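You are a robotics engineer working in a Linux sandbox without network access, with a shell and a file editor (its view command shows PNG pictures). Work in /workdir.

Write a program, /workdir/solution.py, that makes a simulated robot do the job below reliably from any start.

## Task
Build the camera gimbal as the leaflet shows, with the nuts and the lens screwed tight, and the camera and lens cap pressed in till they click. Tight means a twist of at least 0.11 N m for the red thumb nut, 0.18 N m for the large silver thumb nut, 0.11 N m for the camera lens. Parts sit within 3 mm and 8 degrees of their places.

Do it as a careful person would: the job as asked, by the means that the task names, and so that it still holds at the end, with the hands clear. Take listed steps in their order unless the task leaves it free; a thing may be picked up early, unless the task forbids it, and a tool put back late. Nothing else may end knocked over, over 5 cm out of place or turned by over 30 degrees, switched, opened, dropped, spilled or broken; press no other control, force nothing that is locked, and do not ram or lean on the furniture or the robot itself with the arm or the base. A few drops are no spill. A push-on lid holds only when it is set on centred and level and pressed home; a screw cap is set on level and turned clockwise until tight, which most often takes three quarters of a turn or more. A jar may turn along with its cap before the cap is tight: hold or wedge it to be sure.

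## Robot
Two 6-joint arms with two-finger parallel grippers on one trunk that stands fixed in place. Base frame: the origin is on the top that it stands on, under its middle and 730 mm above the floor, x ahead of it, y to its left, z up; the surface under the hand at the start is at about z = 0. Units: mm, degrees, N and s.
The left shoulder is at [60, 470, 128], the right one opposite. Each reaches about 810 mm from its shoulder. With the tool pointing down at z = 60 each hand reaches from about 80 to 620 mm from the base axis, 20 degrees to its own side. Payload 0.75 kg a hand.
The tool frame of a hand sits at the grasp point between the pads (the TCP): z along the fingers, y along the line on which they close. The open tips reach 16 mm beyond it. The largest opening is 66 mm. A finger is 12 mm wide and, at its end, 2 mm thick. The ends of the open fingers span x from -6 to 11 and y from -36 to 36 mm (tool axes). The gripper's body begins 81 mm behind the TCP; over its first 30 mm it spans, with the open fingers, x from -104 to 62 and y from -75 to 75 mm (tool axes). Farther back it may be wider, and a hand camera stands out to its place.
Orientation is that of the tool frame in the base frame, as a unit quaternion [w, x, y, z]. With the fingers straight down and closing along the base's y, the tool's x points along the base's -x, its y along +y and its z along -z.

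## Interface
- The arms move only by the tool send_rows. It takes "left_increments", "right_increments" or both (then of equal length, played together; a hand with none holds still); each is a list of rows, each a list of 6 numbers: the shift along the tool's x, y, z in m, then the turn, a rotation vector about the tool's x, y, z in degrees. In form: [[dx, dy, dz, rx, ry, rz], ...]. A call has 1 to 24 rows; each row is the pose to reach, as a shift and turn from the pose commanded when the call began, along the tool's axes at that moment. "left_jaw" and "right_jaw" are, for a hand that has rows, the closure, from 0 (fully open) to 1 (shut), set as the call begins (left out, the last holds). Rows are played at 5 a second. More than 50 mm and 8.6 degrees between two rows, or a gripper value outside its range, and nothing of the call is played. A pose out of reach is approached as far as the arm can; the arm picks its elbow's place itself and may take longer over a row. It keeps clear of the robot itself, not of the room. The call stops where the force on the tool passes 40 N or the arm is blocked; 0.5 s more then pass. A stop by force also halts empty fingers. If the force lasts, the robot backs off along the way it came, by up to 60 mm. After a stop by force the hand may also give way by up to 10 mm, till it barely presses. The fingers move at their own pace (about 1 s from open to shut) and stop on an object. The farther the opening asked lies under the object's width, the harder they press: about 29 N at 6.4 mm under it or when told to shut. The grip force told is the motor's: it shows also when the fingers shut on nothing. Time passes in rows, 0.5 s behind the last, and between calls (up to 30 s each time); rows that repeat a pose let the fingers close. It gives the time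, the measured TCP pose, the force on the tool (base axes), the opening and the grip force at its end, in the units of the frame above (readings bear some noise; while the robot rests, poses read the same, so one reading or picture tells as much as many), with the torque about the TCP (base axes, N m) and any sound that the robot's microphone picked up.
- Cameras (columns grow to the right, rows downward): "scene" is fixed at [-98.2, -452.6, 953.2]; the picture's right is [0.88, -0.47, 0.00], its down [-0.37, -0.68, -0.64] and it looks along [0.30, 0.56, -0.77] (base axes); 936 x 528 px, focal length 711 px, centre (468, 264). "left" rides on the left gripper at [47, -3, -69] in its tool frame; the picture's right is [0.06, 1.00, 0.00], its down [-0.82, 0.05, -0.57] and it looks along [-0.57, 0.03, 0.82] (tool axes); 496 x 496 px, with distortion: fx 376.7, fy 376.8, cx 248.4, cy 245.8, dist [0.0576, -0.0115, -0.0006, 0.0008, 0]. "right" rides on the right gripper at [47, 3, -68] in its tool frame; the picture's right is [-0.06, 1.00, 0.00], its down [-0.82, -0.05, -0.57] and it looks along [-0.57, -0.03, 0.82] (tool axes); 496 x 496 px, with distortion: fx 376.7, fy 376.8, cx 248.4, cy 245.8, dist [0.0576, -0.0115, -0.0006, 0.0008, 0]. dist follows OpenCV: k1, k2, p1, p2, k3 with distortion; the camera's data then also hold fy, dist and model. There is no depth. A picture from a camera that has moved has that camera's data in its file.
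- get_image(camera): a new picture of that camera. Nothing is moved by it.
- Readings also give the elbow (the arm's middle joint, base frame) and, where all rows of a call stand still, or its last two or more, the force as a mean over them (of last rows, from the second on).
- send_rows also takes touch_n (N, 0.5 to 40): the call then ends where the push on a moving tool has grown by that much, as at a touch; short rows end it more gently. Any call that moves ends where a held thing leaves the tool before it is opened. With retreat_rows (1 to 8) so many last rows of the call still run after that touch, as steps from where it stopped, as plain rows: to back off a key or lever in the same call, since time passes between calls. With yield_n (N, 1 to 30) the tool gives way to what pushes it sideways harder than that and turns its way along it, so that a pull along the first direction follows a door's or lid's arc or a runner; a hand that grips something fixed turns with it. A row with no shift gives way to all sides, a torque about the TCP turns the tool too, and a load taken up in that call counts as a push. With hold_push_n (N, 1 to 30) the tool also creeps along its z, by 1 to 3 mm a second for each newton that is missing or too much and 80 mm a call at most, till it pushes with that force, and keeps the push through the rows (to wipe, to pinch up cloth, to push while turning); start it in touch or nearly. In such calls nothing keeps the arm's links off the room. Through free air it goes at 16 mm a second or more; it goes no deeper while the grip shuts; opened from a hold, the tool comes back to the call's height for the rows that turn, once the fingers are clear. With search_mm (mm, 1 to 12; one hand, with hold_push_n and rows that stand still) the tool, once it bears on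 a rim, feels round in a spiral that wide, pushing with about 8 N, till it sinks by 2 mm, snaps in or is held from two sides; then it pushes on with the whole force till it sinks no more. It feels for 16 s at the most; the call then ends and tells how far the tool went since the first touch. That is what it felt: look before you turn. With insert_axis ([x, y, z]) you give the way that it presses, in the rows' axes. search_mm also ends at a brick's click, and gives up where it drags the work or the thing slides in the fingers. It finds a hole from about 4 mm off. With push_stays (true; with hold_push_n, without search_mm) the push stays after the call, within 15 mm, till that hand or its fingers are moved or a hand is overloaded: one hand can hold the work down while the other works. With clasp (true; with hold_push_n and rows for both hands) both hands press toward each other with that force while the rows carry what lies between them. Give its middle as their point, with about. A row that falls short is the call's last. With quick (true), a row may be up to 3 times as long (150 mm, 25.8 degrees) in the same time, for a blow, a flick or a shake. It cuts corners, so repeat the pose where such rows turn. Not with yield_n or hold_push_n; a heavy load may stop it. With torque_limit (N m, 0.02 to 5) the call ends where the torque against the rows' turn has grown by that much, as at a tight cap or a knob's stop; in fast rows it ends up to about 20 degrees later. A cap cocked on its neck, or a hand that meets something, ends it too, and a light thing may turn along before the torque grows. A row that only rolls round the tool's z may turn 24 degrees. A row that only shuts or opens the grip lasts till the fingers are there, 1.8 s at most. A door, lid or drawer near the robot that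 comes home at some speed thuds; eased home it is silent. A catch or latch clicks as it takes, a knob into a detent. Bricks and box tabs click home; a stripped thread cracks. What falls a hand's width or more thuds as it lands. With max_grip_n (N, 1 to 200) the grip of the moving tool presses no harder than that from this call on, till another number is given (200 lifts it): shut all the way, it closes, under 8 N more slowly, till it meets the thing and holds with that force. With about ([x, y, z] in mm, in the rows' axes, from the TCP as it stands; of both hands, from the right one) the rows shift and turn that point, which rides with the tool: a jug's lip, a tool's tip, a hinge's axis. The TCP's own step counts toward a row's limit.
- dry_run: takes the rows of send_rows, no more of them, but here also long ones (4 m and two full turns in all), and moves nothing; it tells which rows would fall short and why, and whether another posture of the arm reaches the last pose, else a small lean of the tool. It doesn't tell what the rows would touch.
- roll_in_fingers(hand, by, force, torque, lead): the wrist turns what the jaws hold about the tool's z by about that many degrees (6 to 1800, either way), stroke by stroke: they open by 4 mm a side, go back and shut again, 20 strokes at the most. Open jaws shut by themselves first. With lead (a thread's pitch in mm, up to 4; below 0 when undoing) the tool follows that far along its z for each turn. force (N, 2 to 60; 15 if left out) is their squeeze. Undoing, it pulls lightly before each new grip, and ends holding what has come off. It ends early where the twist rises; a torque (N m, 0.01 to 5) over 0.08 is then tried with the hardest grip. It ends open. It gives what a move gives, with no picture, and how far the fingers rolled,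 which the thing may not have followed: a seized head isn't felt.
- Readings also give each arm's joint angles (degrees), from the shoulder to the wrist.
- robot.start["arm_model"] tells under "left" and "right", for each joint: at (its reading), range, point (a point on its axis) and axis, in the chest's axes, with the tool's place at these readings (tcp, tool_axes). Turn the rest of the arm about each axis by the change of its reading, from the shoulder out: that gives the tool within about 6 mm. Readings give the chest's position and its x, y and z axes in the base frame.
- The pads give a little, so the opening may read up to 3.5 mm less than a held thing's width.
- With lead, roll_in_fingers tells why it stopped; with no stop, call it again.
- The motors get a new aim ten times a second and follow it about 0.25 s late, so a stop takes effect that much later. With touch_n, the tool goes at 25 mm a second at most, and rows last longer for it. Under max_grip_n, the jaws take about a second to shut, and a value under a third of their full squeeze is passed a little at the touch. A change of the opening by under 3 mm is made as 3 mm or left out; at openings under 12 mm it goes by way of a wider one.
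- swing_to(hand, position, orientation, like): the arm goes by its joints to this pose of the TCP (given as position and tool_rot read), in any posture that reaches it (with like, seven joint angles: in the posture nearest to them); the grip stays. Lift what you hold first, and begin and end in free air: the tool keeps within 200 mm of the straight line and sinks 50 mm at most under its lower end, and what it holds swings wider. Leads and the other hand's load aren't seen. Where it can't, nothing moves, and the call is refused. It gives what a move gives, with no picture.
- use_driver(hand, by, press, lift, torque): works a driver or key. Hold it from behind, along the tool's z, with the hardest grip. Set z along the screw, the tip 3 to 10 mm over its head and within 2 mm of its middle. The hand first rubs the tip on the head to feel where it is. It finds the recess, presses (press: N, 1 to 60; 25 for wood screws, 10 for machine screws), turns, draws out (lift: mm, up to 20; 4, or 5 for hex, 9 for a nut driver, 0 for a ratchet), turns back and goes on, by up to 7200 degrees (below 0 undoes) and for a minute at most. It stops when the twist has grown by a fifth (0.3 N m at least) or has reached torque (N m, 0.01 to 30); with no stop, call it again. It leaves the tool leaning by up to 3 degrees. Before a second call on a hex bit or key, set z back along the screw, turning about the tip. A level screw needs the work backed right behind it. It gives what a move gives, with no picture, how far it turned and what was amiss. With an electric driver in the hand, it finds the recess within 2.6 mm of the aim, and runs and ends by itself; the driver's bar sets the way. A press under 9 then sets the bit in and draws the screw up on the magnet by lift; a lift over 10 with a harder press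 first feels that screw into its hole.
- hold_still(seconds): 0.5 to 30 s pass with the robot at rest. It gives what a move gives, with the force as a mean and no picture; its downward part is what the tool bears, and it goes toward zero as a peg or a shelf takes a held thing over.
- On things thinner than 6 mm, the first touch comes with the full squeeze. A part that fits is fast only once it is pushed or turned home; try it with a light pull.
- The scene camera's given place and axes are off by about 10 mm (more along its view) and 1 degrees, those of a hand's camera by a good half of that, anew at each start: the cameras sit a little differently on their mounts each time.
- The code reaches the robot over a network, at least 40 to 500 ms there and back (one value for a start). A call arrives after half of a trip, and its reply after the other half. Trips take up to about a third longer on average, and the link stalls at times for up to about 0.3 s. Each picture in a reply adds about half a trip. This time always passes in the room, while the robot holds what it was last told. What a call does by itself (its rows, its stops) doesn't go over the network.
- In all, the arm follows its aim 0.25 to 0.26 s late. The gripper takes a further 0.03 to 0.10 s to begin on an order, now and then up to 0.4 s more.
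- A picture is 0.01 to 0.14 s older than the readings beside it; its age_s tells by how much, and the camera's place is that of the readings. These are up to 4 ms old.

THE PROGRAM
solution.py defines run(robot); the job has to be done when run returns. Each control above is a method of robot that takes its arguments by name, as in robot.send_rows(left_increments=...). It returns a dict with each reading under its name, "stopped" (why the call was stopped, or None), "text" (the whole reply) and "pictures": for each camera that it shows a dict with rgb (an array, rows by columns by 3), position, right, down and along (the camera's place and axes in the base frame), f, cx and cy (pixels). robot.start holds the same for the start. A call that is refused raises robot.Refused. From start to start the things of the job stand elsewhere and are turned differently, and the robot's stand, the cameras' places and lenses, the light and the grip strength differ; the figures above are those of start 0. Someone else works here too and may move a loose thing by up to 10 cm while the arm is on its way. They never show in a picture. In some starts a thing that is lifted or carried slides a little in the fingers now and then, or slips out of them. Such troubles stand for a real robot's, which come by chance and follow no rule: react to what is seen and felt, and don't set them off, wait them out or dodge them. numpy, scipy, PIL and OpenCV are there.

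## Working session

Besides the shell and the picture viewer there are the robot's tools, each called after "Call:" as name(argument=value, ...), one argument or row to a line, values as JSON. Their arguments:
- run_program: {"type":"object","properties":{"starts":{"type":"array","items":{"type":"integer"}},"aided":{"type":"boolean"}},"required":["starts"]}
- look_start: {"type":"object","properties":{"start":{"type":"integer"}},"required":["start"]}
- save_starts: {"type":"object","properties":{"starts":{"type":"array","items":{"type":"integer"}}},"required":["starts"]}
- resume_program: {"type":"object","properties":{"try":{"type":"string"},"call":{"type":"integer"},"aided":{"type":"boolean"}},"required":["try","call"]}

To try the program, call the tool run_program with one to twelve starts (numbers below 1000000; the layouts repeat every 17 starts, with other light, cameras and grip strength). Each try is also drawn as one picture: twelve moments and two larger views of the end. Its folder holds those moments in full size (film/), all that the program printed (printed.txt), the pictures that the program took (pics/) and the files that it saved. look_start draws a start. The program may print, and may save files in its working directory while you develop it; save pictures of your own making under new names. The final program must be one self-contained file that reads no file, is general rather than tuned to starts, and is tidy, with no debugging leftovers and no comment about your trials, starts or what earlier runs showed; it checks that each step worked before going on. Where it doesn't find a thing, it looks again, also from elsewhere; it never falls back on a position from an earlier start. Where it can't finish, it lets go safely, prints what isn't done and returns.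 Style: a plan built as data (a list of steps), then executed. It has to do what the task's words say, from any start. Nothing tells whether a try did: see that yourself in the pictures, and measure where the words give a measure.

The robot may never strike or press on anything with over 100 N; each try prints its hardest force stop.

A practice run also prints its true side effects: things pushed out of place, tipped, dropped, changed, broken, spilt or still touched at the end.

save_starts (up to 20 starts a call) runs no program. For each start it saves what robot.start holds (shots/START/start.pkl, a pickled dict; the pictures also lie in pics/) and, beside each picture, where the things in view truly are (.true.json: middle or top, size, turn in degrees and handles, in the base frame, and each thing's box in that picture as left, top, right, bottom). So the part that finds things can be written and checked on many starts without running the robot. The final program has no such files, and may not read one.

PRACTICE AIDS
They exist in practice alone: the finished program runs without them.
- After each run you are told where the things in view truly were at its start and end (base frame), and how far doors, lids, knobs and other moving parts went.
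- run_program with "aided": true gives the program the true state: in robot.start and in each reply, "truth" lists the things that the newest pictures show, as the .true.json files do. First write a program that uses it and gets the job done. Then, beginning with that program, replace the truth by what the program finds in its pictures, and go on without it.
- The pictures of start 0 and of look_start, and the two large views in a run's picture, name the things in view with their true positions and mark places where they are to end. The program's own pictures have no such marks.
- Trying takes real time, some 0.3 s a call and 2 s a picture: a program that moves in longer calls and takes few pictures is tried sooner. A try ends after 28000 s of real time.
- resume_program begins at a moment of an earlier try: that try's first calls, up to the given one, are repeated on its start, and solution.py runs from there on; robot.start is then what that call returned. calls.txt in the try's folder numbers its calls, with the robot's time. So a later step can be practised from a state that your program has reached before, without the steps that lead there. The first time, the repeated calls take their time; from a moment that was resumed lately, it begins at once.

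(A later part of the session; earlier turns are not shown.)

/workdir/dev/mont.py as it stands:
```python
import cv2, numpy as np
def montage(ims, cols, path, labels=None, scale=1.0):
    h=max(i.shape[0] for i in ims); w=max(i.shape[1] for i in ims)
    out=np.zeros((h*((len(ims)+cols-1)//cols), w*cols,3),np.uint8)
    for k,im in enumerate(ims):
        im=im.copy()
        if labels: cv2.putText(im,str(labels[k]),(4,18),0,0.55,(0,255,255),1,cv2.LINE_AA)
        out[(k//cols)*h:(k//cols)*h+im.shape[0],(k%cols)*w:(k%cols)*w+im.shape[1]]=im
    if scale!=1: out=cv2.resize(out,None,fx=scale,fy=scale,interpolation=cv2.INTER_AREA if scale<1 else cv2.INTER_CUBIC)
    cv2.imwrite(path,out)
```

View /workdir/view/a.png

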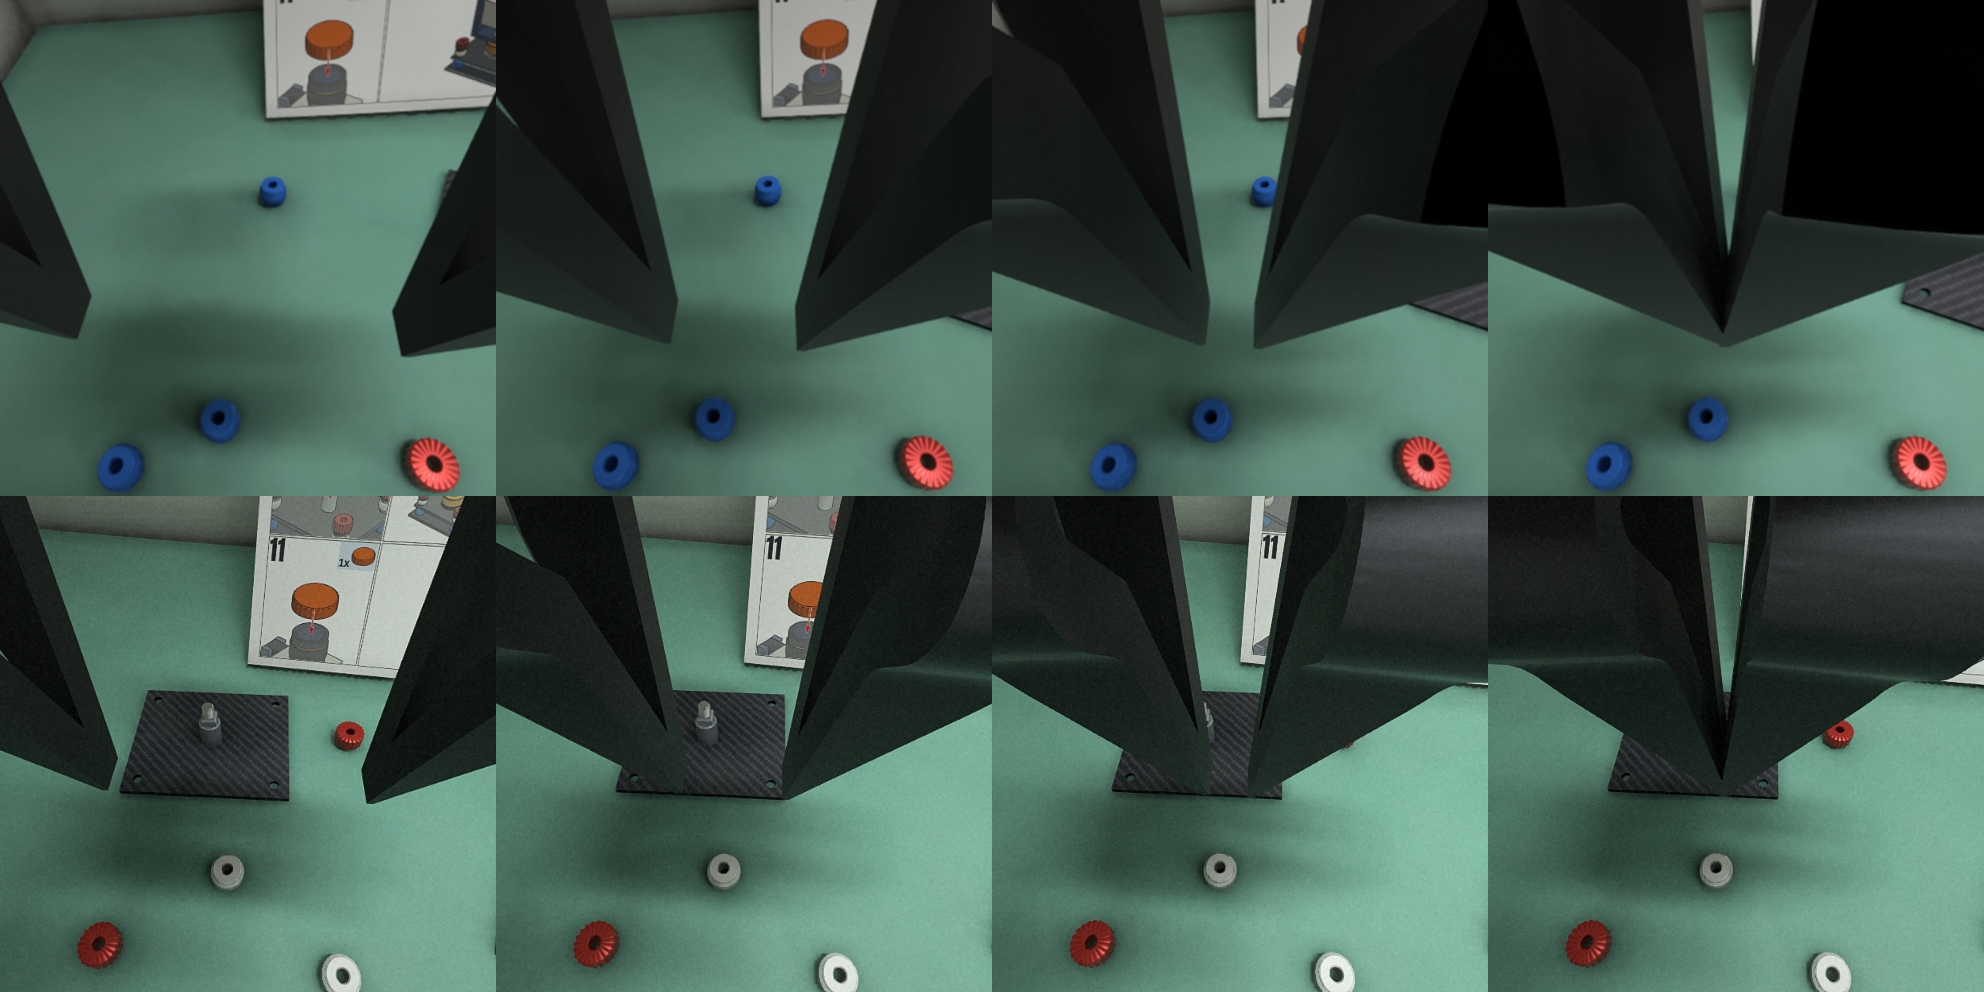

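```bash
cd /workdir; cat > dev/lib0.py <<'EOF'
import numpy as np, cv2, pickle, json
from scipy.spatial.transform import Rotation as Rot
from scipy.optimize import least_squares
np.set_printoptions(suppress=True,linewidth=200,precision=2)
def rz(d):
    c,s=np.cos(np.radians(d)),np.sin(np.radians(d)); return np.array([[c,-s,0],[s,c,0],[0,0,1.]])
def ry(d):
    c,s=np.cos(np.radians(d)),np.sin(np.radians(d)); return np.array([[c,0,s],[0,1.,0],[-s,0,c]])
def rx(d):
    c,s=np.cos(np.radians(d)),np.sin(np.radians(d)); return np.array([[1.,0,0],[0,c,-s],[0,s,c]])
def rv(v): return cv2.Rodrigues(np.radians(np.asarray(v,float)))[0]
def lg(R): return Rot.from_matrix(R).as_rotvec(degrees=True)
def qm(q): return Rot.from_quat([q[1],q[2],q[3],q[0]]).as_matrix()
DOWN=np.diag([-1.,1,-1])
def fk(q,sh,full=False):
    R1=rz(q[0]); R2=R1@ry(q[1]); e=sh+R2@[60,0,300.]; R3=R2@ry(q[2]); w=e+R3[:,2]*300
    R4=R3@rz(q[3]); R=R4@ry(q[4])@rz(q[5]); p=w+R[:,2]*199.8
    if full: return p,R,[sh,sh,e,w,w,w],[R1[:,2],R1[:,1],R1[:,1],R3[:,2],R4[:,1],R[:,2]]
    return p,R
def ik(p,R,sh):
    w=p-R[:,2]*199.8-sh; q1=np.degrees(np.arctan2(w[1],w[0])); r=np.hypot(w[0],w[1]); d=np.linalg.norm(w); a=np.hypot(60,300)
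    t=np.degrees(np.arctan2(r,w[2])); u=t-np.degrees(np.arccos(np.clip((a*a+d*d-300**2)/(2*a*d),-1,1)))
    b=180-np.degrees(np.arccos(np.clip((a*a+300**2-d*d)/(2*a*300),-1,1)))
    off=np.degrees(np.arctan2(60,300)); q2=u-off; q3=b+off
    M=(rz(q1)@ry(q2+q3)).T@R
    return np.array([q1,q2,q3,np.degrees(np.arctan2(M[1,2],M[0,2])),np.degrees(np.arccos(M[2,2])),np.degrees(np.arctan2(M[2,1],-M[2,0]))])
def readq(r,side):
    q=np.array(r[side+'_joint angles'])[[0,1,3,4,5,6]]
    return q*[-1,1,1,-1,1,-1] if side=='left' else q
def camR(pic):
    R=np.array([pic['right'],pic['down'],pic['along']]).T
    u,s,v=np.linalg.svd(R); return u@v
def proj(X,p,R,pic):
    c=(np.asarray(X,float)-p)@R; x=c[...,0]/c[...,2]; y=c[...,1]/c[...,2]
    if 'dist' in pic:
        k1,k2,p1,p2,k3=pic['dist']; r2=x*x+y*y; g=1+r2*(k1+r2*(k2+r2*k3))
        x,y=x*g+2*p1*x*y+p2*(r2+2*x*x),y*g+p1*(r2+2*y*y)+2*p2*x*y
    return np.stack([pic['cx']+pic['f']*x,pic['cy']+pic.get('fy',pic['f'])*y],-1)
EOF
cat > dev/t1.py <<'EOF'
from lib0 import *
for s in (0,6,10):
  log=pickle.load(open(f'runs/005_start{s}/log.pkl','rb'))
  for side,sg in (('left',1),('right',-1)):
    sh=np.array([60,470.*sg,0])+log[0][2]['chest position']
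    E=[];M=[];last=None
    for n,kw,r in log:
        if n=='send_rows':
            last=r
            p=np.array(r[side+'_position']);R=qm(r[side+'_tool_rot'])
            E.append(ik(p,R,sh)-readq(r,side))
        if n=='get_image' and kw['camera']==side:
            pic=r['pictures'][side]
            M.append(np.r_[R.T@(pic['position']-p),lg(R.T@camR(pic))])
    print(s,side,np.mean(E,0),np.std(E,0),np.mean(M,0),np.std(M,0),pic['f'],pic['cx'],pic['cy'],pic['dist'], log[0][2]['chest position'])
EOF
PYTHONPATH=dev python3 dev/t1.py
```

```text
Traceback (most recent call last):
  File "/workdir/dev/t1.py", line 1, in <module>
    from lib0 import *
  File "/workdir/dev/lib0.py", line 1, in <module>
    import numpy as np, cv2, pickle, json
ModuleNotFoundError: No module named 'cv2'
```

```bash
cd /workdir; echo $PYTHONPATH; python3 dev/t1.py
```

```text
0 left [ 0.02 -0.08  0.04  0.01  0.01 -0.05] [0.04 0.04 0.06 0.06 0.06 0.07] [ 46.33  -2.83 -68.48 -28.06 -26.39  83.7 ] [0.37 0.6  0.17 0.07 0.06 0.04] 376.7 248.4 245.8 [ 0.06 -0.01 -0.    0.    0.  ] [-0.2, -0.0, 127.9]
0 right [-0.   -0.07  0.04 -0.03 -0.01  0.06] [0.04 0.05 0.05 0.05 0.06 0.07] [ 47.39   3.58 -68.39 -26.89 -28.48  90.29] [0.67 0.21 0.17 0.08 0.07 0.05] 376.7 248.4 245.8 [ 0.06 -0.01 -0.    0.    0.  ] [-0.2, -0.0, 127.9]
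6 left [-0.02 -0.09  0.12  0.03 -0.06 -0.09] [0.04 0.05 0.05 0.04 0.07 0.06] [ 47.12  -3.59 -68.42 -28.03 -26.42  83.58] [0.63 0.41 0.15 0.05 0.07 0.05] 376.7 248.4 245.8 [ 0.06 -0.01 -0.    0.    0.  ] [-0.0, 0.0, 128.1]
6 right [ 0.   -0.08  0.12  0.01 -0.06  0.05] [0.04 0.05 0.05 0.05 0.06 0.05] [ 46.28   3.11 -68.29 -26.86 -28.46  90.19] [0.2  0.7  0.14 0.07 0.05 0.05] 376.7 248.4 245.8 [ 0.06 -0.01 -0.    0.    0.  ] [-0.0, 0.0, 128.1]
10 left [-0.04 -0.07  0.08  0.01 -0.05 -0.07] [0.04 0.05 0.06 0.05 0.06 0.05] [ 47.74  -2.95 -68.41 -28.03 -26.48  83.68] [0.45 0.54 0.22 0.04 0.08 0.05] 376.7 248.4 245.8 [ 0.06 -0.01 -0.    0.    0.  ] [-0.0, 0.2, 128.1]
10 right [-0.05 -0.12  0.15 -0.02 -0.04  0.03] [0.05 0.04 0.06 0.05 0.07 0.06] [ 46.61   2.16 -68.35 -26.82 -28.5   90.25] [0.59 0.29 0.16 0.07 0.06 0.04] 376.7 248.4 245.8 [ 0.06 -0.01 -0.    0.    0.  ] [-0.0, 0.2, 128.1]
```

```bash
cd /workdir; cat > dev/t2.py <<'EOF'
from lib0 import *
from mont import *
def chroma(rgb):
    f=np.log(cv2.GaussianBlur(rgb.astype(np.float32),(0,0),0.7)+6)
    a=f[...,0]-f[...,1]; b=f[...,2]-f[...,1]; g=f[...,1]
    m=(a<-0.15)&(b<-0.03)&(b>-0.5)&(g>3.8)
    t=[np.median(x[m]) for x in (a,b,g)]
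    return a-t[0],b-t[1],g-t[2],t
if __name__=='__main__':
  log=pickle.load(open('runs/004_start0/log.pkl','rb'))
  ims=[]
  for i in (11,4,19,13):
    a,b,g,t=chroma(log[i]['pic']['rgb']); print(np.round(t,2))
    ims.append(log[i]['pic']['rgb'][:,:,::-1].copy())
    ims.append(np.dstack([np.clip(128+b*200,0,255),np.full(a.shape,128),np.clip(128+a*200,0,255)]).astype(np.uint8))
  montage(ims,4,'view/a.png',scale=0.8)
  for s in range(17):
    d=pickle.load(open(f'shots/{s}/start.pkl','rb'))
    print(s,[np.round(chroma(d['pictures'][c]['rgb'])[3],2) for c in ('scene','left','right')])
EOF
python3 dev/t2.py
```

```text
[-0.29 -0.18  4.94]
[-0.29 -0.19  4.77]
[-0.32 -0.19  4.38]
[-0.31 -0.16  4.98]
0 [array([-0.32, -0.16,  5.  ], dtype=float32), array([-0.32, -0.18,  4.66], dtype=float32), array([-0.29, -0.18,  4.91], dtype=float32)]
1 [array([-0.34, -0.11,  5.04], dtype=float32), array([-0.34, -0.13,  4.83], dtype=float32), array([-0.32, -0.1 ,  4.98], dtype=float32)]
2 [array([-0.34, -0.18,  4.98], dtype=float32), array([-0.33, -0.2 ,  4.68], dtype=float32), array([-0.31, -0.19,  4.99], dtype=float32)]
3 [array([-0.28, -0.2 ,  5.21], dtype=float32), array([-0.31, -0.24,  4.82], dtype=float32), array([-0.27, -0.22,  5.08], dtype=float32)]
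4 [array([-0.31, -0.14,  5.03], dtype=float32), array([-0.51, -0.05,  4.78], dtype=float32), array([-0.31, -0.13,  5.05], dtype=float32)]
5 [array([-0.24, -0.22,  5.15], dtype=float32), array([-0.22, -0.24,  4.95], dtype=float32), array([-0.21, -0.23,  5.1 ], dtype=float32)]
6 [array([-0.33, -0.12,  4.86], dtype=float32), array([-0.34, -0.13,  4.73], dtype=float32), array([-0.3 , -0.16,  4.85], dtype=float32)]
7 [array([-0.31, -0.19,  5.  ], dtype=float32), array([-0.33, -0.2 ,  4.64], dtype=float32), array([-0.32, -0.2 ,  4.86], dtype=float32)]
8 [array([-0.29, -0.19,  4.96], dtype=float32), array([-0.29, -0.19,  4.95], dtype=float32), array([-0.28, -0.19,  5.11], dtype=float32)]
9 [array([-0.17, -0.25,  5.19], dtype=float32), array([-0.29, -0.2 ,  4.92], dtype=float32), array([-0.25, -0.19,  4.85], dtype=float32)]
10 [array([-0.33, -0.13,  5.24], dtype=float32), array([-0.37, -0.15,  4.74], dtype=float32), array([-0.29, -0.18,  5.01], dtype=float32)]
11 [array([-0.31, -0.16,  4.88], dtype=float32), array([-0.31, -0.16,  4.7 ], dtype=float32), array([-0.34, -0.13,  5.  ], dtype=float32)]
12 [array([-0.3 , -0.19,  5.17], dtype=float32), array([-0.33, -0.19,  4.92], dtype=float32), array([-0.31, -0.2 ,  5.19], dtype=float32)]
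13 [array([-0.25, -0.24,  4.97], dtype=float32), array([-0.29, -0.22,  4.8 ], dtype=float32), array([-0.3 , -0.21,  4.82], dtype=float32)]
14 [array([-0.28, -0.19,  4.88], dtype=float32), array([-0.28, -0.21,  4.62], dtype=float32), array([-0.28, -0.19,  4.91], dtype=float32)]
15 [array([-0.29, -0.16,  5.27], dtype=float32), array([-0.32, -0.16,  5.1 ], dtype=float32), array([-0.29, -0.15,  5.24], dtype=float32)]
16 [array([-0.36, -0.15,  4.99], dtype=float32), array([-0.33, -0.19,  4.68], dtype=float32), array([-0.38, -0.13,  4.83], dtype=float32)]
```

View /workdir/view/a.png

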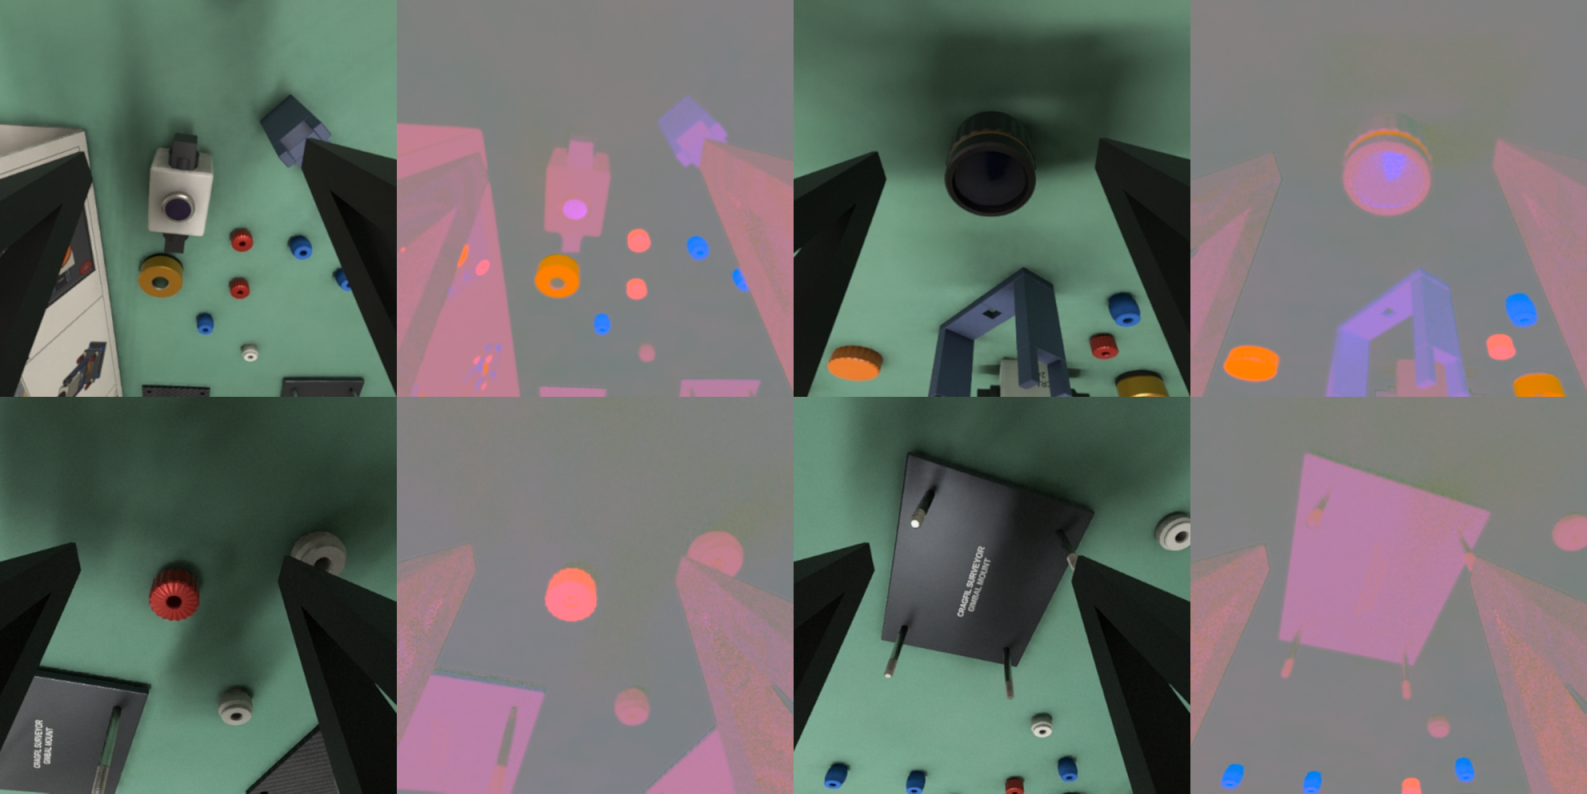

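```bash
cd /workdir; cat > dev/t3.py <<'EOF'
from lib0 import *
from t2 import chroma
import sys
def blobs(rgb):
    a,b,g,t=chroma(rgb)
    m=((a>0.14)|(b>0.2)).astype(np.uint8)
    n,lab,st,ce=cv2.connectedComponentsWithStats(m)
    out=[]
    for i in range(1,n):
        x,y,w,h,ar=st[i]
        if ar<100 or ar>9000 or x<3 or y<3 or x+w>493 or y+h>493: continue
        c=max(cv2.findContours((lab==i).astype(np.uint8),cv2.RETR_EXTERNAL,cv2.CHAIN_APPROX_NONE)[0],key=len)
        hull=cv2.convexHull(c); M=cv2.moments(hull)
        if cv2.contourArea(c)<0.92*M['m00'] or max(w,h)>1.5*min(w,h): continue
        k=lab==i; A,B,G=np.median(a[k]),np.median(b[k]),np.median(g[k])
        kind='blue' if B>0.55 and A<0.1 else 'red' if A>0.9 and B>-0.1 else 'white' if 0.18<A<0.6 and 0<B<0.35 and G>-1.0 else None
        if kind: out.append((kind,np.array([M['m10'],M['m01']])/M['m00'],M['m00']))
    return out
def load(run,s):
    log=pickle.load(open(f'{run}/log.pkl','rb'))
    T=[(t['name'].split()[0 if 'red' in t['name'] else 1],np.array(t['centre'])) for t in json.load(open(f'shots/{s}/pics/000_scene.true.json'))['things'] if 'damper' in t['name'] or 'red' in t['name']]
    V=[];last=None;prevq={}
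    for n,kw,r in log:
        if n=='send_rows': last=r
        if n=='get_image':
            side=kw['camera']; pic=r['pictures'][side]; sh=np.array([60,470.*(1 if side=='left' else -1),0])+log[0][2]['chest position']
            p=np.array(last[side+'_position']);R=qm(last[side+'_tool_rot']); q=ik(p,R,sh)
            B=blobs(pic['rgb']); cp,cR=pic['position'],camR(pic)
            U=proj(np.array([t[1] for t in T]),cp,cR,pic); dep=(np.array([t[1] for t in T])-cp)@cR[:,2]
            obs=[]
            for k,uv,ar in B:
                d=np.array([np.linalg.norm(U[j]-uv) if T[j][0]==k and dep[j]>0 else 1e9 for j in range(len(T))]); j=np.argsort(d)
                if d[j[0]]<60 and d[j[1]]>1.6*d[j[0]]: obs.append((j[0],uv,ar))
            V.append(dict(side=side,q=q,p=p,R=R,cp=cp,cR=cR,obs=obs,sh=sh,pic={k:v for k,v in pic.items() if k!='rgb'},F=last[side+'_mean force'] if side+'_mean force' in last else last[side+'_force']))
    return T,V
if __name__=='__main__':
  for s in (0,6,10):
    T,V=load(f'runs/005_start{s}',s); pickle.dump((T,V),open(f'dev/ba{s}.pkl','wb'))
    print(s,[len(v['obs']) for v in V])
EOF
python3 dev/t3.py
cat > dev/t4.py <<'EOF'
from lib0 import *
import sys
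def grav(q,sh):
    p,R,P,A=fk(q,sh,True)
    ms=[(0.8,(P[1]+P[2])/2,1),(0.8,(P[2]+P[3])/2,3),(0.7,P[3]+R[:,2]*80,5)]
    return np.array([sum(np.cross((c-P[j])/1000,[0,0,-9.81*m])@A[j] for m,c,k in ms if j<=k) for j in range(6)])
for s in (0,6,10):
  T,V=pickle.load(open(f'dev/ba{s}.pkl','rb'))
  X0=np.array([t[1] for t in T])
  for side in ('left','right'):
    W=[v for v in V if v['side']==side and len(v['obs'])>0]
    for v in W: v['g']=grav(v['q'],v['sh']); v['Rc']=v['R'].T@v['cR']
    for mode in (0,1):
      def res(x,out=False):
        r=[];X=X0+np.c_[x[24:].reshape(-1,2),np.zeros(len(X0))]
        for v in W:
            q=v['q']+x[:6]+(x[12:18]*v['g'] if mode else 0)
            p,R=fk(q,v['sh']+x[18:21]); 
            cp=p+R@(np.array([47,-3 if side=='left' else 3,-68.5])+x[6:9]); cR=R@v['Rc']@rv(x[9:12])
            r.append(proj(X[[o[0] for o in v['obs']]],cp,cR,v['pic'])-np.array([o[1] for o in v['obs']]))
        if out: return r
        return np.r_[np.concatenate(r).ravel(),x[24:]/0.3,x[6:9]/6,x[9:12]/0.6,x[:6]/4,x[12:18]/3,x[18:24]/2]
      f=least_squares(res,np.zeros(24+2*len(X0)),loss='soft_l1')
      e=np.linalg.norm(np.concatenate(res(f.x,True)),axis=1)
      print(s,side,mode,len(e),'err med/90',np.percentile(e,[50,90]),'off',f.x[:6],'cam',f.x[6:12],'comp',f.x[12:18],'sh',f.x[18:21])
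EOF
python3 dev/t4.py
```

```text
0 [3, 3, 3, 3, 3, 3, 3, 4, 2, 5, 8, 6, 4, 3, 1, 3, 4, 7, 6, 5, 4, 3, 1, 5, 7, 6, 1, 5, 6, 2, 4, 4, 4, 5, 2, 1, 2, 2, 2, 2, 2, 2, 2, 2, 2, 2, 2, 2, 2, 0, 0, 0, 0, 0, 0, 0, 0, 0, 1, 2, 0, 0, 3, 4, 6, 3, 3, 6, 8, 5, 5, 7, 5, 4, 2, 0, 5, 6, 6, 1, 0, 0, 3, 5, 2, 1, 1, 1, 1, 1, 1, 1, 1, 1, 1, 1, 1, 1]
6 [3, 3, 3, 3, 2, 3, 0, 0, 1, 2, 6, 5, 3, 0, 1, 1, 4, 3, 0, 1, 2, 2, 5, 3, 0, 4, 4, 5, 4, 5, 4, 2, 4, 6, 4, 5, 0, 0, 0, 0, 0, 0, 0, 0, 0, 0, 0, 0, 0, 0, 0, 0, 0, 0, 0, 0, 0, 0, 2, 4, 2, 2, 3, 2, 6, 2, 2, 3, 6, 7, 4, 3, 6, 9, 4, 3, 3, 4, 4, 5, 0, 2, 3, 4, 4, 2, 2, 2, 2, 2, 2, 2, 2, 2, 2, 2, 2, 2]
10 [3, 2, 2, 2, 3, 3, 3, 1, 1, 4, 4, 2, 2, 1, 3, 3, 1, 1, 1, 0, 1, 1, 0, 1, 1, 7, 1, 2, 4, 3, 6, 5, 7, 5, 4, 6, 0, 0, 0, 0, 0, 0, 0, 0, 0, 0, 0, 0, 0, 0, 0, 0, 0, 0, 0, 0, 0, 0, 1, 2, 0, 0, 1, 2, 5, 1, 1, 2, 7, 8, 1, 3, 6, 9, 6, 1, 1, 3, 5, 7, 0, 1, 1, 2, 5, 1, 1, 1, 1, 1, 1, 1, 1, 1, 1, 1, 1, 1]
0 left 0 165 err med/90 [0.4  0.66] off [-0.32  0.4  -0.16  1.04 -0.08 -0.92] cam [ 5.53  5.38 -1.98 -0.32  0.27  0.1 ] comp [-0.  0.  0. -0. -0.  0.] sh [-0.2  -0.83 -0.17]
0 left 1 165 err med/90 [0.38 0.66] off [-0.32  0.32 -0.17  1.05 -0.09 -0.92] cam [ 5.45  5.38 -1.93 -0.3   0.27  0.11] comp [-0.    0.01  0.02  0.4  -0.38  0.  ] sh [-0.13 -1.   -0.19]
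0 right 0 105 err med/90 [0.26 0.53] off [ 0.74  0.31 -0.21 -2.54 -0.11  0.86] cam [-0.21  1.62  2.32  0.07 -0.23 -0.14] comp [-0. -0. -0. -0. -0.  0.] sh [-0.61  1.86 -0.59]
0 right 1 105 err med/90 [0.26 0.54] off [ 0.74  0.08  0.04 -2.54 -0.06  0.86] cam [-0.35  1.61  3.18  0.11 -0.23 -0.14] comp [-0.    0.02 -0.06  0.39  0.28  0.  ] sh [-0.49  2.14 -0.62]
6 left 0 103 err med/90 [0.58 1.28] off [-1.24  0.3   0.44  3.6   2.72 -0.42] cam [-10.64  -0.87   8.97  -0.18  -0.01  -0.03] comp [-0.  0.  0.  0. -0. -0.] sh [12.63 -1.79 -0.74]
6 left 1 103 err med/90 [0.55 1.26] off [-1.2   0.67 -1.08  3.63  2.46 -0.42] cam [-10.46  -0.81   6.62  -0.2   -0.02  -0.03] comp [ 0.   -0.03  0.51 -0.88 -2.55 -0.  ] sh [12.22 -1.59 -1.11]
6 right 0 125 err med/90 [0.32 0.66] off [ 0.38  0.04 -0.23 -1.4   1.2   0.61] cam [-3.93 -1.6   4.15 -0.32  0.15  0.17] comp [-0. -0.  0. -0.  0.  0.] sh [ 2.74  1.17 -1.15]
6 right 1 125 err med/90 [0.31 0.62] off [ 0.37  0.27 -0.42 -1.39  1.15  0.6 ] cam [-3.83 -1.59  4.07 -0.34  0.15  0.16] comp [-0.   -0.02  0.05 -0.29  0.35  0.  ] sh [ 2.48  0.92 -0.43]
10 left 0 96 err med/90 [0.35 0.73] off [-0.11  0.22 -0.17  0.04 -0.09 -4.48] cam [ 5.96 -3.04 -1.14 -0.14  0.13  0.04] comp [-0.  0. -0. -0.  0.  0.] sh [-0.34  0.53  0.08]
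10 left 1 96 err med/90 [0.34 0.75] off [-0.12  0.09 -0.01  0.05 -0.05 -4.48] cam [ 5.95 -3.11 -0.63 -0.14  0.15  0.05] comp [-0.    0.01 -0.05 -0.01  0.33  0.  ] sh [-0.24  0.45  0.13]
10 right 0 94 err med/90 [0.44 1.  ] off [ 0.2   0.31  0.4  -0.66 -2.35 -1.32] cam [-3.89  3.35 -1.59  0.17 -0.03 -0.05] comp [-0. -0.  0. -0. -0.  0.] sh [-4.24  0.66 -0.38]
10 right 1 94 err med/90 [0.43 0.88] off [ 0.22 -0.21  0.62 -0.65 -2.32 -1.3 ] cam [-4.2   3.2  -0.16  0.26 -0.01 -0.04] comp [-0.    0.03 -0.    0.71  0.33 -0.  ] sh [-3.75  1.42 -0.27]
```

```bash
cd /workdir; cat > dev/t5.py <<'EOF'
from lib0 import *
from t4g import grav
for s in (0,6,10):
  T,V=pickle.load(open(f'dev/ba{s}.pkl','rb'))
  X0=np.array([t[1] for t in T])
  for side in ('left','right'):
    W=[v for v in V if v['side']==side]
    for i,v in enumerate(W): v['dir']=np.sign(v['q']-W[max(i-1,0)]['q'])
    W=[v for v in W[:36] if len(v['obs'])>0]
    for v in W: v['g']=grav(v['q'],v['sh']); v['Rc']=v['R'].T@v['cR']
    for mode in ('sh','sep','all','back'):
      def res(x,out=False):
        r=[];X=X0+np.c_[x[30:].reshape(-1,2),np.zeros(len(X0))];D=[]
        for v in W:
            q=v['q']+x[:6]+(x[24:30]*v['dir'] if mode=='back' else 0)
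            p,R=fk(q,v['sh']+(x[18:21] if mode!='sep' else 0)); 
            if mode!='sh': p=fk(q+np.r_[x[12:17],0],v['sh']+(x[18:21] if mode!='sep' else 0))[0]
            D.append(p-v['p'])
            cp=p+R@(np.array([47,-3 if side=='left' else 3,-68.5])+x[6:9]); cR=R@v['Rc']@rv(x[9:12])
            r.append(proj(X[[o[0] for o in v['obs']]],cp,cR,v['pic'])-np.array([o[1] for o in v['obs']]))
        if out: return r,np.array(D)
        return np.r_[np.concatenate(r).ravel(),x[30:]/0.5,x[6:9]/12,x[9:12]/1.2,x[:6]/8,x[12:18]/6,x[18:24]/20,x[24:30]/1]
      f=least_squares(res,np.zeros(30+2*len(X0)),loss='soft_l1')
      r,D=res(f.x,True);e=np.linalg.norm(np.concatenate(r),axis=1)
      print(s,side,mode,np.percentile(e,[50,90]),'off',f.x[:6],'cam',f.x[6:9],'pos',f.x[12:17] if mode!='back' else f.x[24:30],'sh',f.x[18:21],'D',D.mean(0))
EOF
python3 - <<'EOF'
s=open('/workdir/dev/t4.py').read()
open('/workdir/dev/t4g.py','w').write(s[:s.index('for s in (0')])
EOF
python3 dev/t5.py
```

```text
0 left sh [0.35 0.66] off [-0.34  0.4  -0.13  1.06 -0.12 -0.96] cam [ 5.68  5.31 -2.  ] pos [-0.  0.  0.  0.  0.] sh [-0.23 -0.75 -0.24] D [ 1.63 -0.75 -1.97]
0 left sep [0.33 0.64] off [-0.74  0.11 -0.15  1.08  0.14 -1.36] cam [ 5.72  5.24 -2.03] pos [ 0.41  0.25  0.1  -0.24 -0.43] sh [ 0.  0. -0.] D [ 1.48 -0.53 -2.02]
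0 left all [0.36 0.63] off [-0.69  0.19 -0.16  1.08  0.11 -1.34] cam [ 5.63  5.29 -2.11] pos [ 0.39  0.23  0.04 -0.16 -0.23] sh [-0.07 -0.64 -0.18] D [ 1.54 -0.77 -2.13]
0 left back [0.32 0.62] off [-0.75  0.11 -0.25  1.08  0.27 -1.39] cam [ 5.63  5.32 -2.06] pos [ 0.01  0.   -0.    0.   -0.01  0.  ] sh [-0.04 -0.63 -0.16] D [ 1.57 -0.81 -2.04]
0 right sh [0.24 0.48] off [ 0.72  0.3  -0.23 -2.53 -0.1   0.84] cam [-0.35  1.65  2.09] pos [-0. -0.  0. -0. -0.] sh [-0.74  1.73 -0.99] D [ 3.17  1.19 -1.35]
0 right sep [0.26 0.5 ] off [ 1.03  0.05 -0.23 -2.54  0.14  1.08] cam [-0.49  1.66  2.15] pos [-0.28  0.24  0.08  0.3  -0.56] sh [0. 0. 0.] D [ 3.29  0.69 -0.82]
0 right all [0.24 0.43] off [ 1.    0.29 -0.17 -2.55 -0.25  1.09] cam [-0.64  1.67  2.54] pos [-0.3  -0.   -0.26  0.27  0.74] sh [ 0.32  2.46 -2.1 ] D [ 3.12  1.24 -1.39]
0 right back [0.24 0.41] off [ 0.99  0.31 -0.21 -2.54 -0.23  1.11] cam [-0.68  1.74  3.03] pos [ 0.    0.01  0.01 -0.01  0.01  0.  ] sh [ 0.47  2.43 -1.89] D [ 3.14  1.27 -0.83]
6 left sh [0.55 1.21] off [-1.24  0.27  0.43  3.6   2.78 -0.37] cam [-10.59  -0.85   8.59] pos [ 0. -0.  0.  0. -0.] sh [12.84 -1.9  -1.56] D [ 9.73  9.64 -4.56]
6 left sep [1.17 2.69] off [0.34 0.41 0.52 3.71 2.8  0.25] cam [-10.    -0.52   9.23] pos [-0.64 -0.21 -0.15  0.27 -2.32] sh [ 0. -0. -0.] D [ 7.03  9.34 -2.52]
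6 left all [0.45 1.01] off [-1.5   0.35  0.6   3.75  2.52 -0.68] cam [-10.55  -0.45  10.06] pos [ 0.39 -0.17 -0.03 -0.84 -0.17] sh [13.27 -0.77  0.71] D [ 9.4   9.25 -2.69]
6 left back [0.47 0.95] off [-1.71  0.41  0.67  3.74  2.42 -0.88] cam [-10.56  -0.54   9.89] pos [-0.   -0.01 -0.    0.01  0.    0.03] sh [13.21 -0.76  0.69] D [ 9.43  9.21 -2.83]
6 right sh [0.3  0.63] off [ 0.41  0.01 -0.26 -1.41  1.27  0.57] cam [-3.8  -1.52  3.35] pos [-0.  0. -0. -0. -0.] sh [ 3.01  1.3  -2.38] D [ 3.04 -2.54 -0.93]
6 right sep [0.38 0.72] off [-0.08 -0.27 -0.29 -1.38  1.7   0.23] cam [-3.7  -1.72  3.22] pos [ 0.37  0.33  0.32 -0.3  -1.44] sh [ 0.  0. -0.] D [ 2.63 -2.78 -0.3 ]
6 right all [0.3  0.64] off [ 0.34 -0.13 -0.25 -1.41  1.46  0.51] cam [-3.68 -1.54  3.05] pos [ 0.07  0.14  0.08 -0.04 -0.42] sh [ 2.71  1.03 -2.13] D [ 3.1  -2.51 -1.1 ]
6 right back [0.28 0.59] off [ 0.42 -0.04 -0.16 -1.41  1.27  0.55] cam [-3.74 -1.62  3.14] pos [-0.   -0.01 -0.    0.01 -0.01 -0.04] sh [ 2.81  0.99 -1.87] D [ 3.08 -2.52 -1.01]
10 left sh [0.33 0.67] off [-0.11  0.24 -0.13  0.04 -0.14 -4.49] cam [ 5.97 -3.12 -1.13] pos [-0. -0. -0.  0. -0.] sh [-0.32  0.56  0.37] D [ 0.03 -0.64 -0.43]
10 left sep [0.35 0.68] off [ 0.02  0.18 -0.1   0.09 -0.14 -4.37] cam [ 5.91 -2.96 -1.23] pos [-0.09  0.08 -0.08 -0.15  0.24] sh [-0. -0.  0.] D [-0.06 -0.81 -0.68]
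10 left all [0.32 0.64] off [-0.1   0.2  -0.05  0.12 -0.22 -4.47] cam [ 5.92 -3.03 -1.21] pos [ 0.03  0.06 -0.08 -0.29  0.12] sh [-0.06  0.73  0.39] D [-0.15 -0.69 -0.58]
10 left back [0.31 0.64] off [-0.17  0.26 -0.06  0.12 -0.25 -4.55] cam [ 5.9  -3.01 -1.52] pos [ 0.    0.    0.01  0.01 -0.01 -0.  ] sh [-0.15  0.76 -0.52] D [-0.13 -0.66 -0.84]
10 right sh [0.39 0.75] off [ 0.23  0.31  0.4  -0.69 -2.31 -1.37] cam [-3.53  3.38 -2.22] pos [-0.  0.  0. -0. -0.] sh [-4.13  0.94 -1.17] D [-0.2   5.91 -5.14]
10 right sep [0.35 0.74] off [ 0.84  0.44  0.35 -0.7  -2.53 -0.84] cam [-4.21  3.42 -0.32] pos [-0.58 -0.13 -0.18  0.87  0.92] sh [ 0.  0. -0.] D [ 0.63  5.38 -2.85]
10 right all [0.35 0.66] off [ 0.45  0.5   0.38 -0.71 -2.64 -1.11] cam [-4.1   3.31 -0.46] pos [-0.27 -0.18 -0.25  0.47  1.34] sh [-2.49  2.34 -0.79] D [-0.67  6.01 -3.55]
10 right back [0.31 0.66] off [ 0.25  0.27  0.14 -0.7  -2.16 -1.27] cam [-4.13  3.39 -0.91] pos [0.02 0.01 0.   0.   0.01 0.04] sh [-2.79  2.33 -1.4 ] D [-0.76  5.99 -3.99]
```

```bash
cd /workdir
python3 -c "
import pickle,sys; sys.path.insert(0,'dev')
from mont import *
ims=[]
log=pickle.load(open(f'runs/005_start0/log.pkl','rb'))
P=[r['pictures']['right']['rgb'] for n,kw,r in log if n=='get_image' and kw['camera']=='right']
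for i,x0 in ((0,50),(0,340),(2,180),(3,180)):
    im=P[i][150:270,x0:x0+130,::-1]
    im=(255*(im/255.)**0.6).astype(np.uint8)
    ims.append(cv2.resize(im,None,fx=3.6,fy=3.6,interpolation=cv2.INTER_CUBIC))
montage(ims,4,'view/a.png')
"
```

```text
(no output)
```

View /workdir/view/a.png

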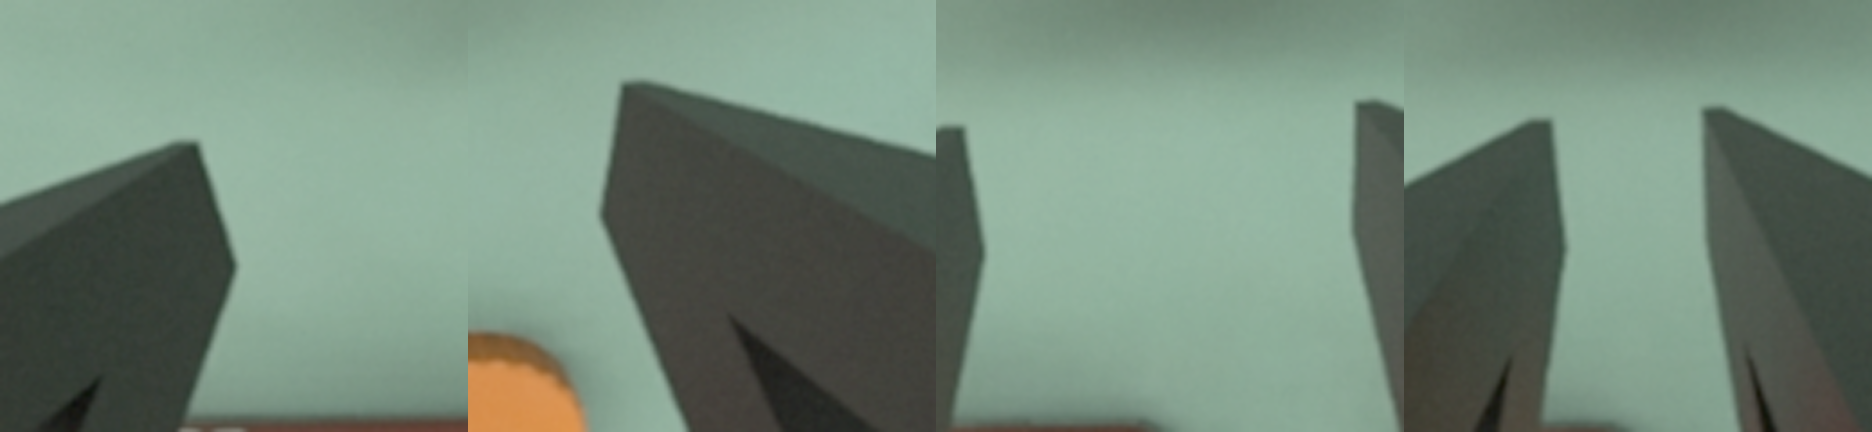

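```bash
cd /workdir; cat > dev/t6.py <<'EOF'
from lib0 import *
from scipy.ndimage import map_coordinates, gaussian_filter1d
from mont import *
BA={(0,'left'):[5.6,5.35,-2,-.32,.27,.1],(0,'right'):[-.3,1.63,2.2,.07,-.23,-.14],(6,'left'):[-10.6,-.8,9,-.18,0,-.03],(6,'right'):[-3.85,-1.55,3.6,-.32,.15,.17],(10,'left'):[5.96,-3.1,-1.1,-.14,.13,.04],(10,'right'):[-3.8,3.37,-1.6,.17,-.03,-.05]}
def edges(img,U,N,L):
    t=np.arange(-L,L+.01,.5); T=np.c_[-N[:,1],N[:,0]]
    P=U[:,None,None]+t[None,:,None,None]*N[:,None,None]+np.array([-1,0,1.])[None,None,:,None]*T[:,None,None]
    v=map_coordinates(img,[P[...,1],P[...,0]],order=1,mode='nearest').mean(2)
    d=gaussian_filter1d(v,1.6,axis=1,order=1,mode='nearest')
    k=np.clip(d.argmax(1),1,len(t)-2); i=np.arange(len(U)); a,b,c=d[i,k-1],d[i,k],d[i,k+1]
    return t[k]+.5*np.clip(.5*(a-c)/np.minimum(a-2*b+c,-1e-6),-1,1),b
G=[]
for (s,side),m in BA.items():
    log=pickle.load(open(f'runs/005_start{s}/log.pkl','rb')); st=log[0][2]
    Rc=np.array(st['arm_model'][side]['tool_axes'])@camR(st['pictures'][side]); u,_,v=np.linalg.svd(Rc);Rc=u@v
    pics=[]
    for n,kw,r in log:
        if n=='send_rows': w=r[side+'_width']
        if n=='get_image' and kw['camera']==side: pics.append((w,r['pictures'][side]))
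    print(side,lg(Rc))
    G.append(dict(side=side,Rc=Rc,m=np.array(m),pics=pics[:4]+[pics[k] for k in (8,15,22,30)]))
V0=np.array([[-16,0,-30],[-6,0,16],[6,0,16],[6,1.4,16],[15,14,-15.]])
def verts(V,w,sg): return (V+[0,w/2,0])*[1,sg,1]
def cam(g,m): return np.array([47,-3 if g['side']=='left' else 3,-68.5])+m[:3], g['Rc']@rv(m[3:])
V=V0.copy();M=np.array([g['m'] for g in G])
for it,L in enumerate((30,15,6,3,3)):
    obs=[];ims=[]
    for gi,g in enumerate(G):
        for w,pic in g['pics']:
            img=pic['rgb'][...,1].astype(np.float32); im=pic['rgb'][:,:,::-1].copy()
            for sg in (1,-1):
                X=verts(V,w,sg); cp,cR=cam(g,M[gi])
                for a,b,ts in ((0,1,np.linspace(.05,.95,14)),(1,2,np.linspace(.15,.85,6)),(3,4,np.linspace(.06,.95,14))):
                    P=X[a]+ts[:,None]*(X[b]-X[a]); U=proj(P,cp,cR,pic); D=proj(P+.01*(X[b]-X[a]),cp,cR,pic)-U; D/=np.linalg.norm(D,axis=1)[:,None]
                    N=np.c_[D[:,1],-D[:,0]]*sg
                    t,q=edges(img,U,N,L if a!=1 else min(L,10)); ok=(q>3)&(U>4).all(1)&(U<491).all(1)
                    E=U+t[:,None]*N
                    if ok.any(): obs.append((gi,w,pic,sg,a,b,ts[ok],E[ok],N[ok]))
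                    for u in U: cv2.circle(im,tuple(np.round(u).astype(int)),1,(0,0,255),-1)
            ims.append(im)
    def unpack(x):
        Vv=V0+x[:15].reshape(5,3); return Vv,x[15:].reshape(-1,6)
    def res(x):
        Vv,Mm=unpack(x); r=[]
        for gi,w,pic,sg,a,b,ts,E,N in obs:
            X=verts(Vv,w,sg); cp,cR=cam(G[gi],Mm[gi])
            r.append(((proj(X[a]+ts[:,None]*(X[b]-X[a]),cp,cR,pic)-E)*N).sum(1))
        return np.r_[np.concatenate(r),((Mm-np.array([g['m'] for g in G]))/[.4,.4,1,.3,.3,.3]).ravel(),(x[:15].reshape(5,3)/np.array([[9,3,.01],[3,3,3],[3,3,3],[3,3,3],[9,9,.01]])).ravel(),(Vv[2]-Vv[3])[[0,2]]*20,(Vv[1]-Vv[2])[[2]]*20]
    f=least_squares(res,np.r_[(V-V0).ravel(),M.ravel()],loss='soft_l1',f_scale=.5,max_nfev=15)
    V,M=unpack(f.x); print(L,np.percentile(abs(f.fun),[50,80,90]),V.ravel())
print(M-np.array([g['m'] for g in G])); print(M)
montage([ims[i] for i in (0,2,16,19)],4,'view/a.png')
EOF
python3 dev/t6.py
```

```text
left [-28.07 -26.37  83.71]
right [-26.86 -28.46  90.3 ]
left [-28.02 -26.37  83.59]
right [-26.82 -28.45  90.16]
left [-28.   -26.43  83.64]
right [-26.78 -28.54  90.24]
30 [0.29 0.9  1.88] [-17.32   3.75 -30.    -4.29   0.84  15.98   6.79  -0.23  15.99   6.93   1.87  16.19  13.82  14.39 -14.87]
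15 [0.12 0.29 0.49] [-18.87   4.55 -30.    -2.72  -0.09  15.7    6.95  -0.02  15.68   6.96   2.    15.68  13.57  14.99 -14.99]
6 [0.11 0.24 0.37] [-18.64   4.7  -30.    -1.1   -0.08  16.25   8.75  -0.01  16.24   8.75   1.79  16.23  14.57  15.6  -15.01]
3 [0.11 0.23 0.35] [-18.58   4.64 -30.    -1.65  -0.07  16.03   8.26  -0.01  16.03   8.26   1.69  16.03  14.27  15.59 -15.  ]
3 [0.1  0.23 0.35] [-18.69   4.65 -30.    -1.79  -0.07  16.08   8.11  -0.01  16.09   8.11   1.71  16.09  14.18  15.6  -15.  ]
[[-0.21 -0.58  0.08  0.05  0.34 -0.34]
 [ 0.3   0.28 -0.3  -0.03 -0.3   0.11]
 [ 0.1   0.05  0.77 -0.07 -0.09  0.31]
 [-0.07 -0.01 -0.53 -0.05 -0.02 -0.23]
 [-0.01  0.24 -0.8  -0.03  0.04  0.11]
 [-0.12 -0.14  1.76  0.03 -0.15  0.17]]
[[  5.39   4.77  -1.92  -0.27   0.61  -0.24]
 [ -0.     1.91   1.9    0.04  -0.53  -0.03]
 [-10.5   -0.75   9.77  -0.25  -0.09   0.28]
 [ -3.92  -1.56   3.07  -0.37   0.13  -0.06]
 [  5.95  -2.86  -1.9   -0.17   0.17   0.15]
 [ -3.92   3.23   0.16   0.2   -0.18   0.12]]
```

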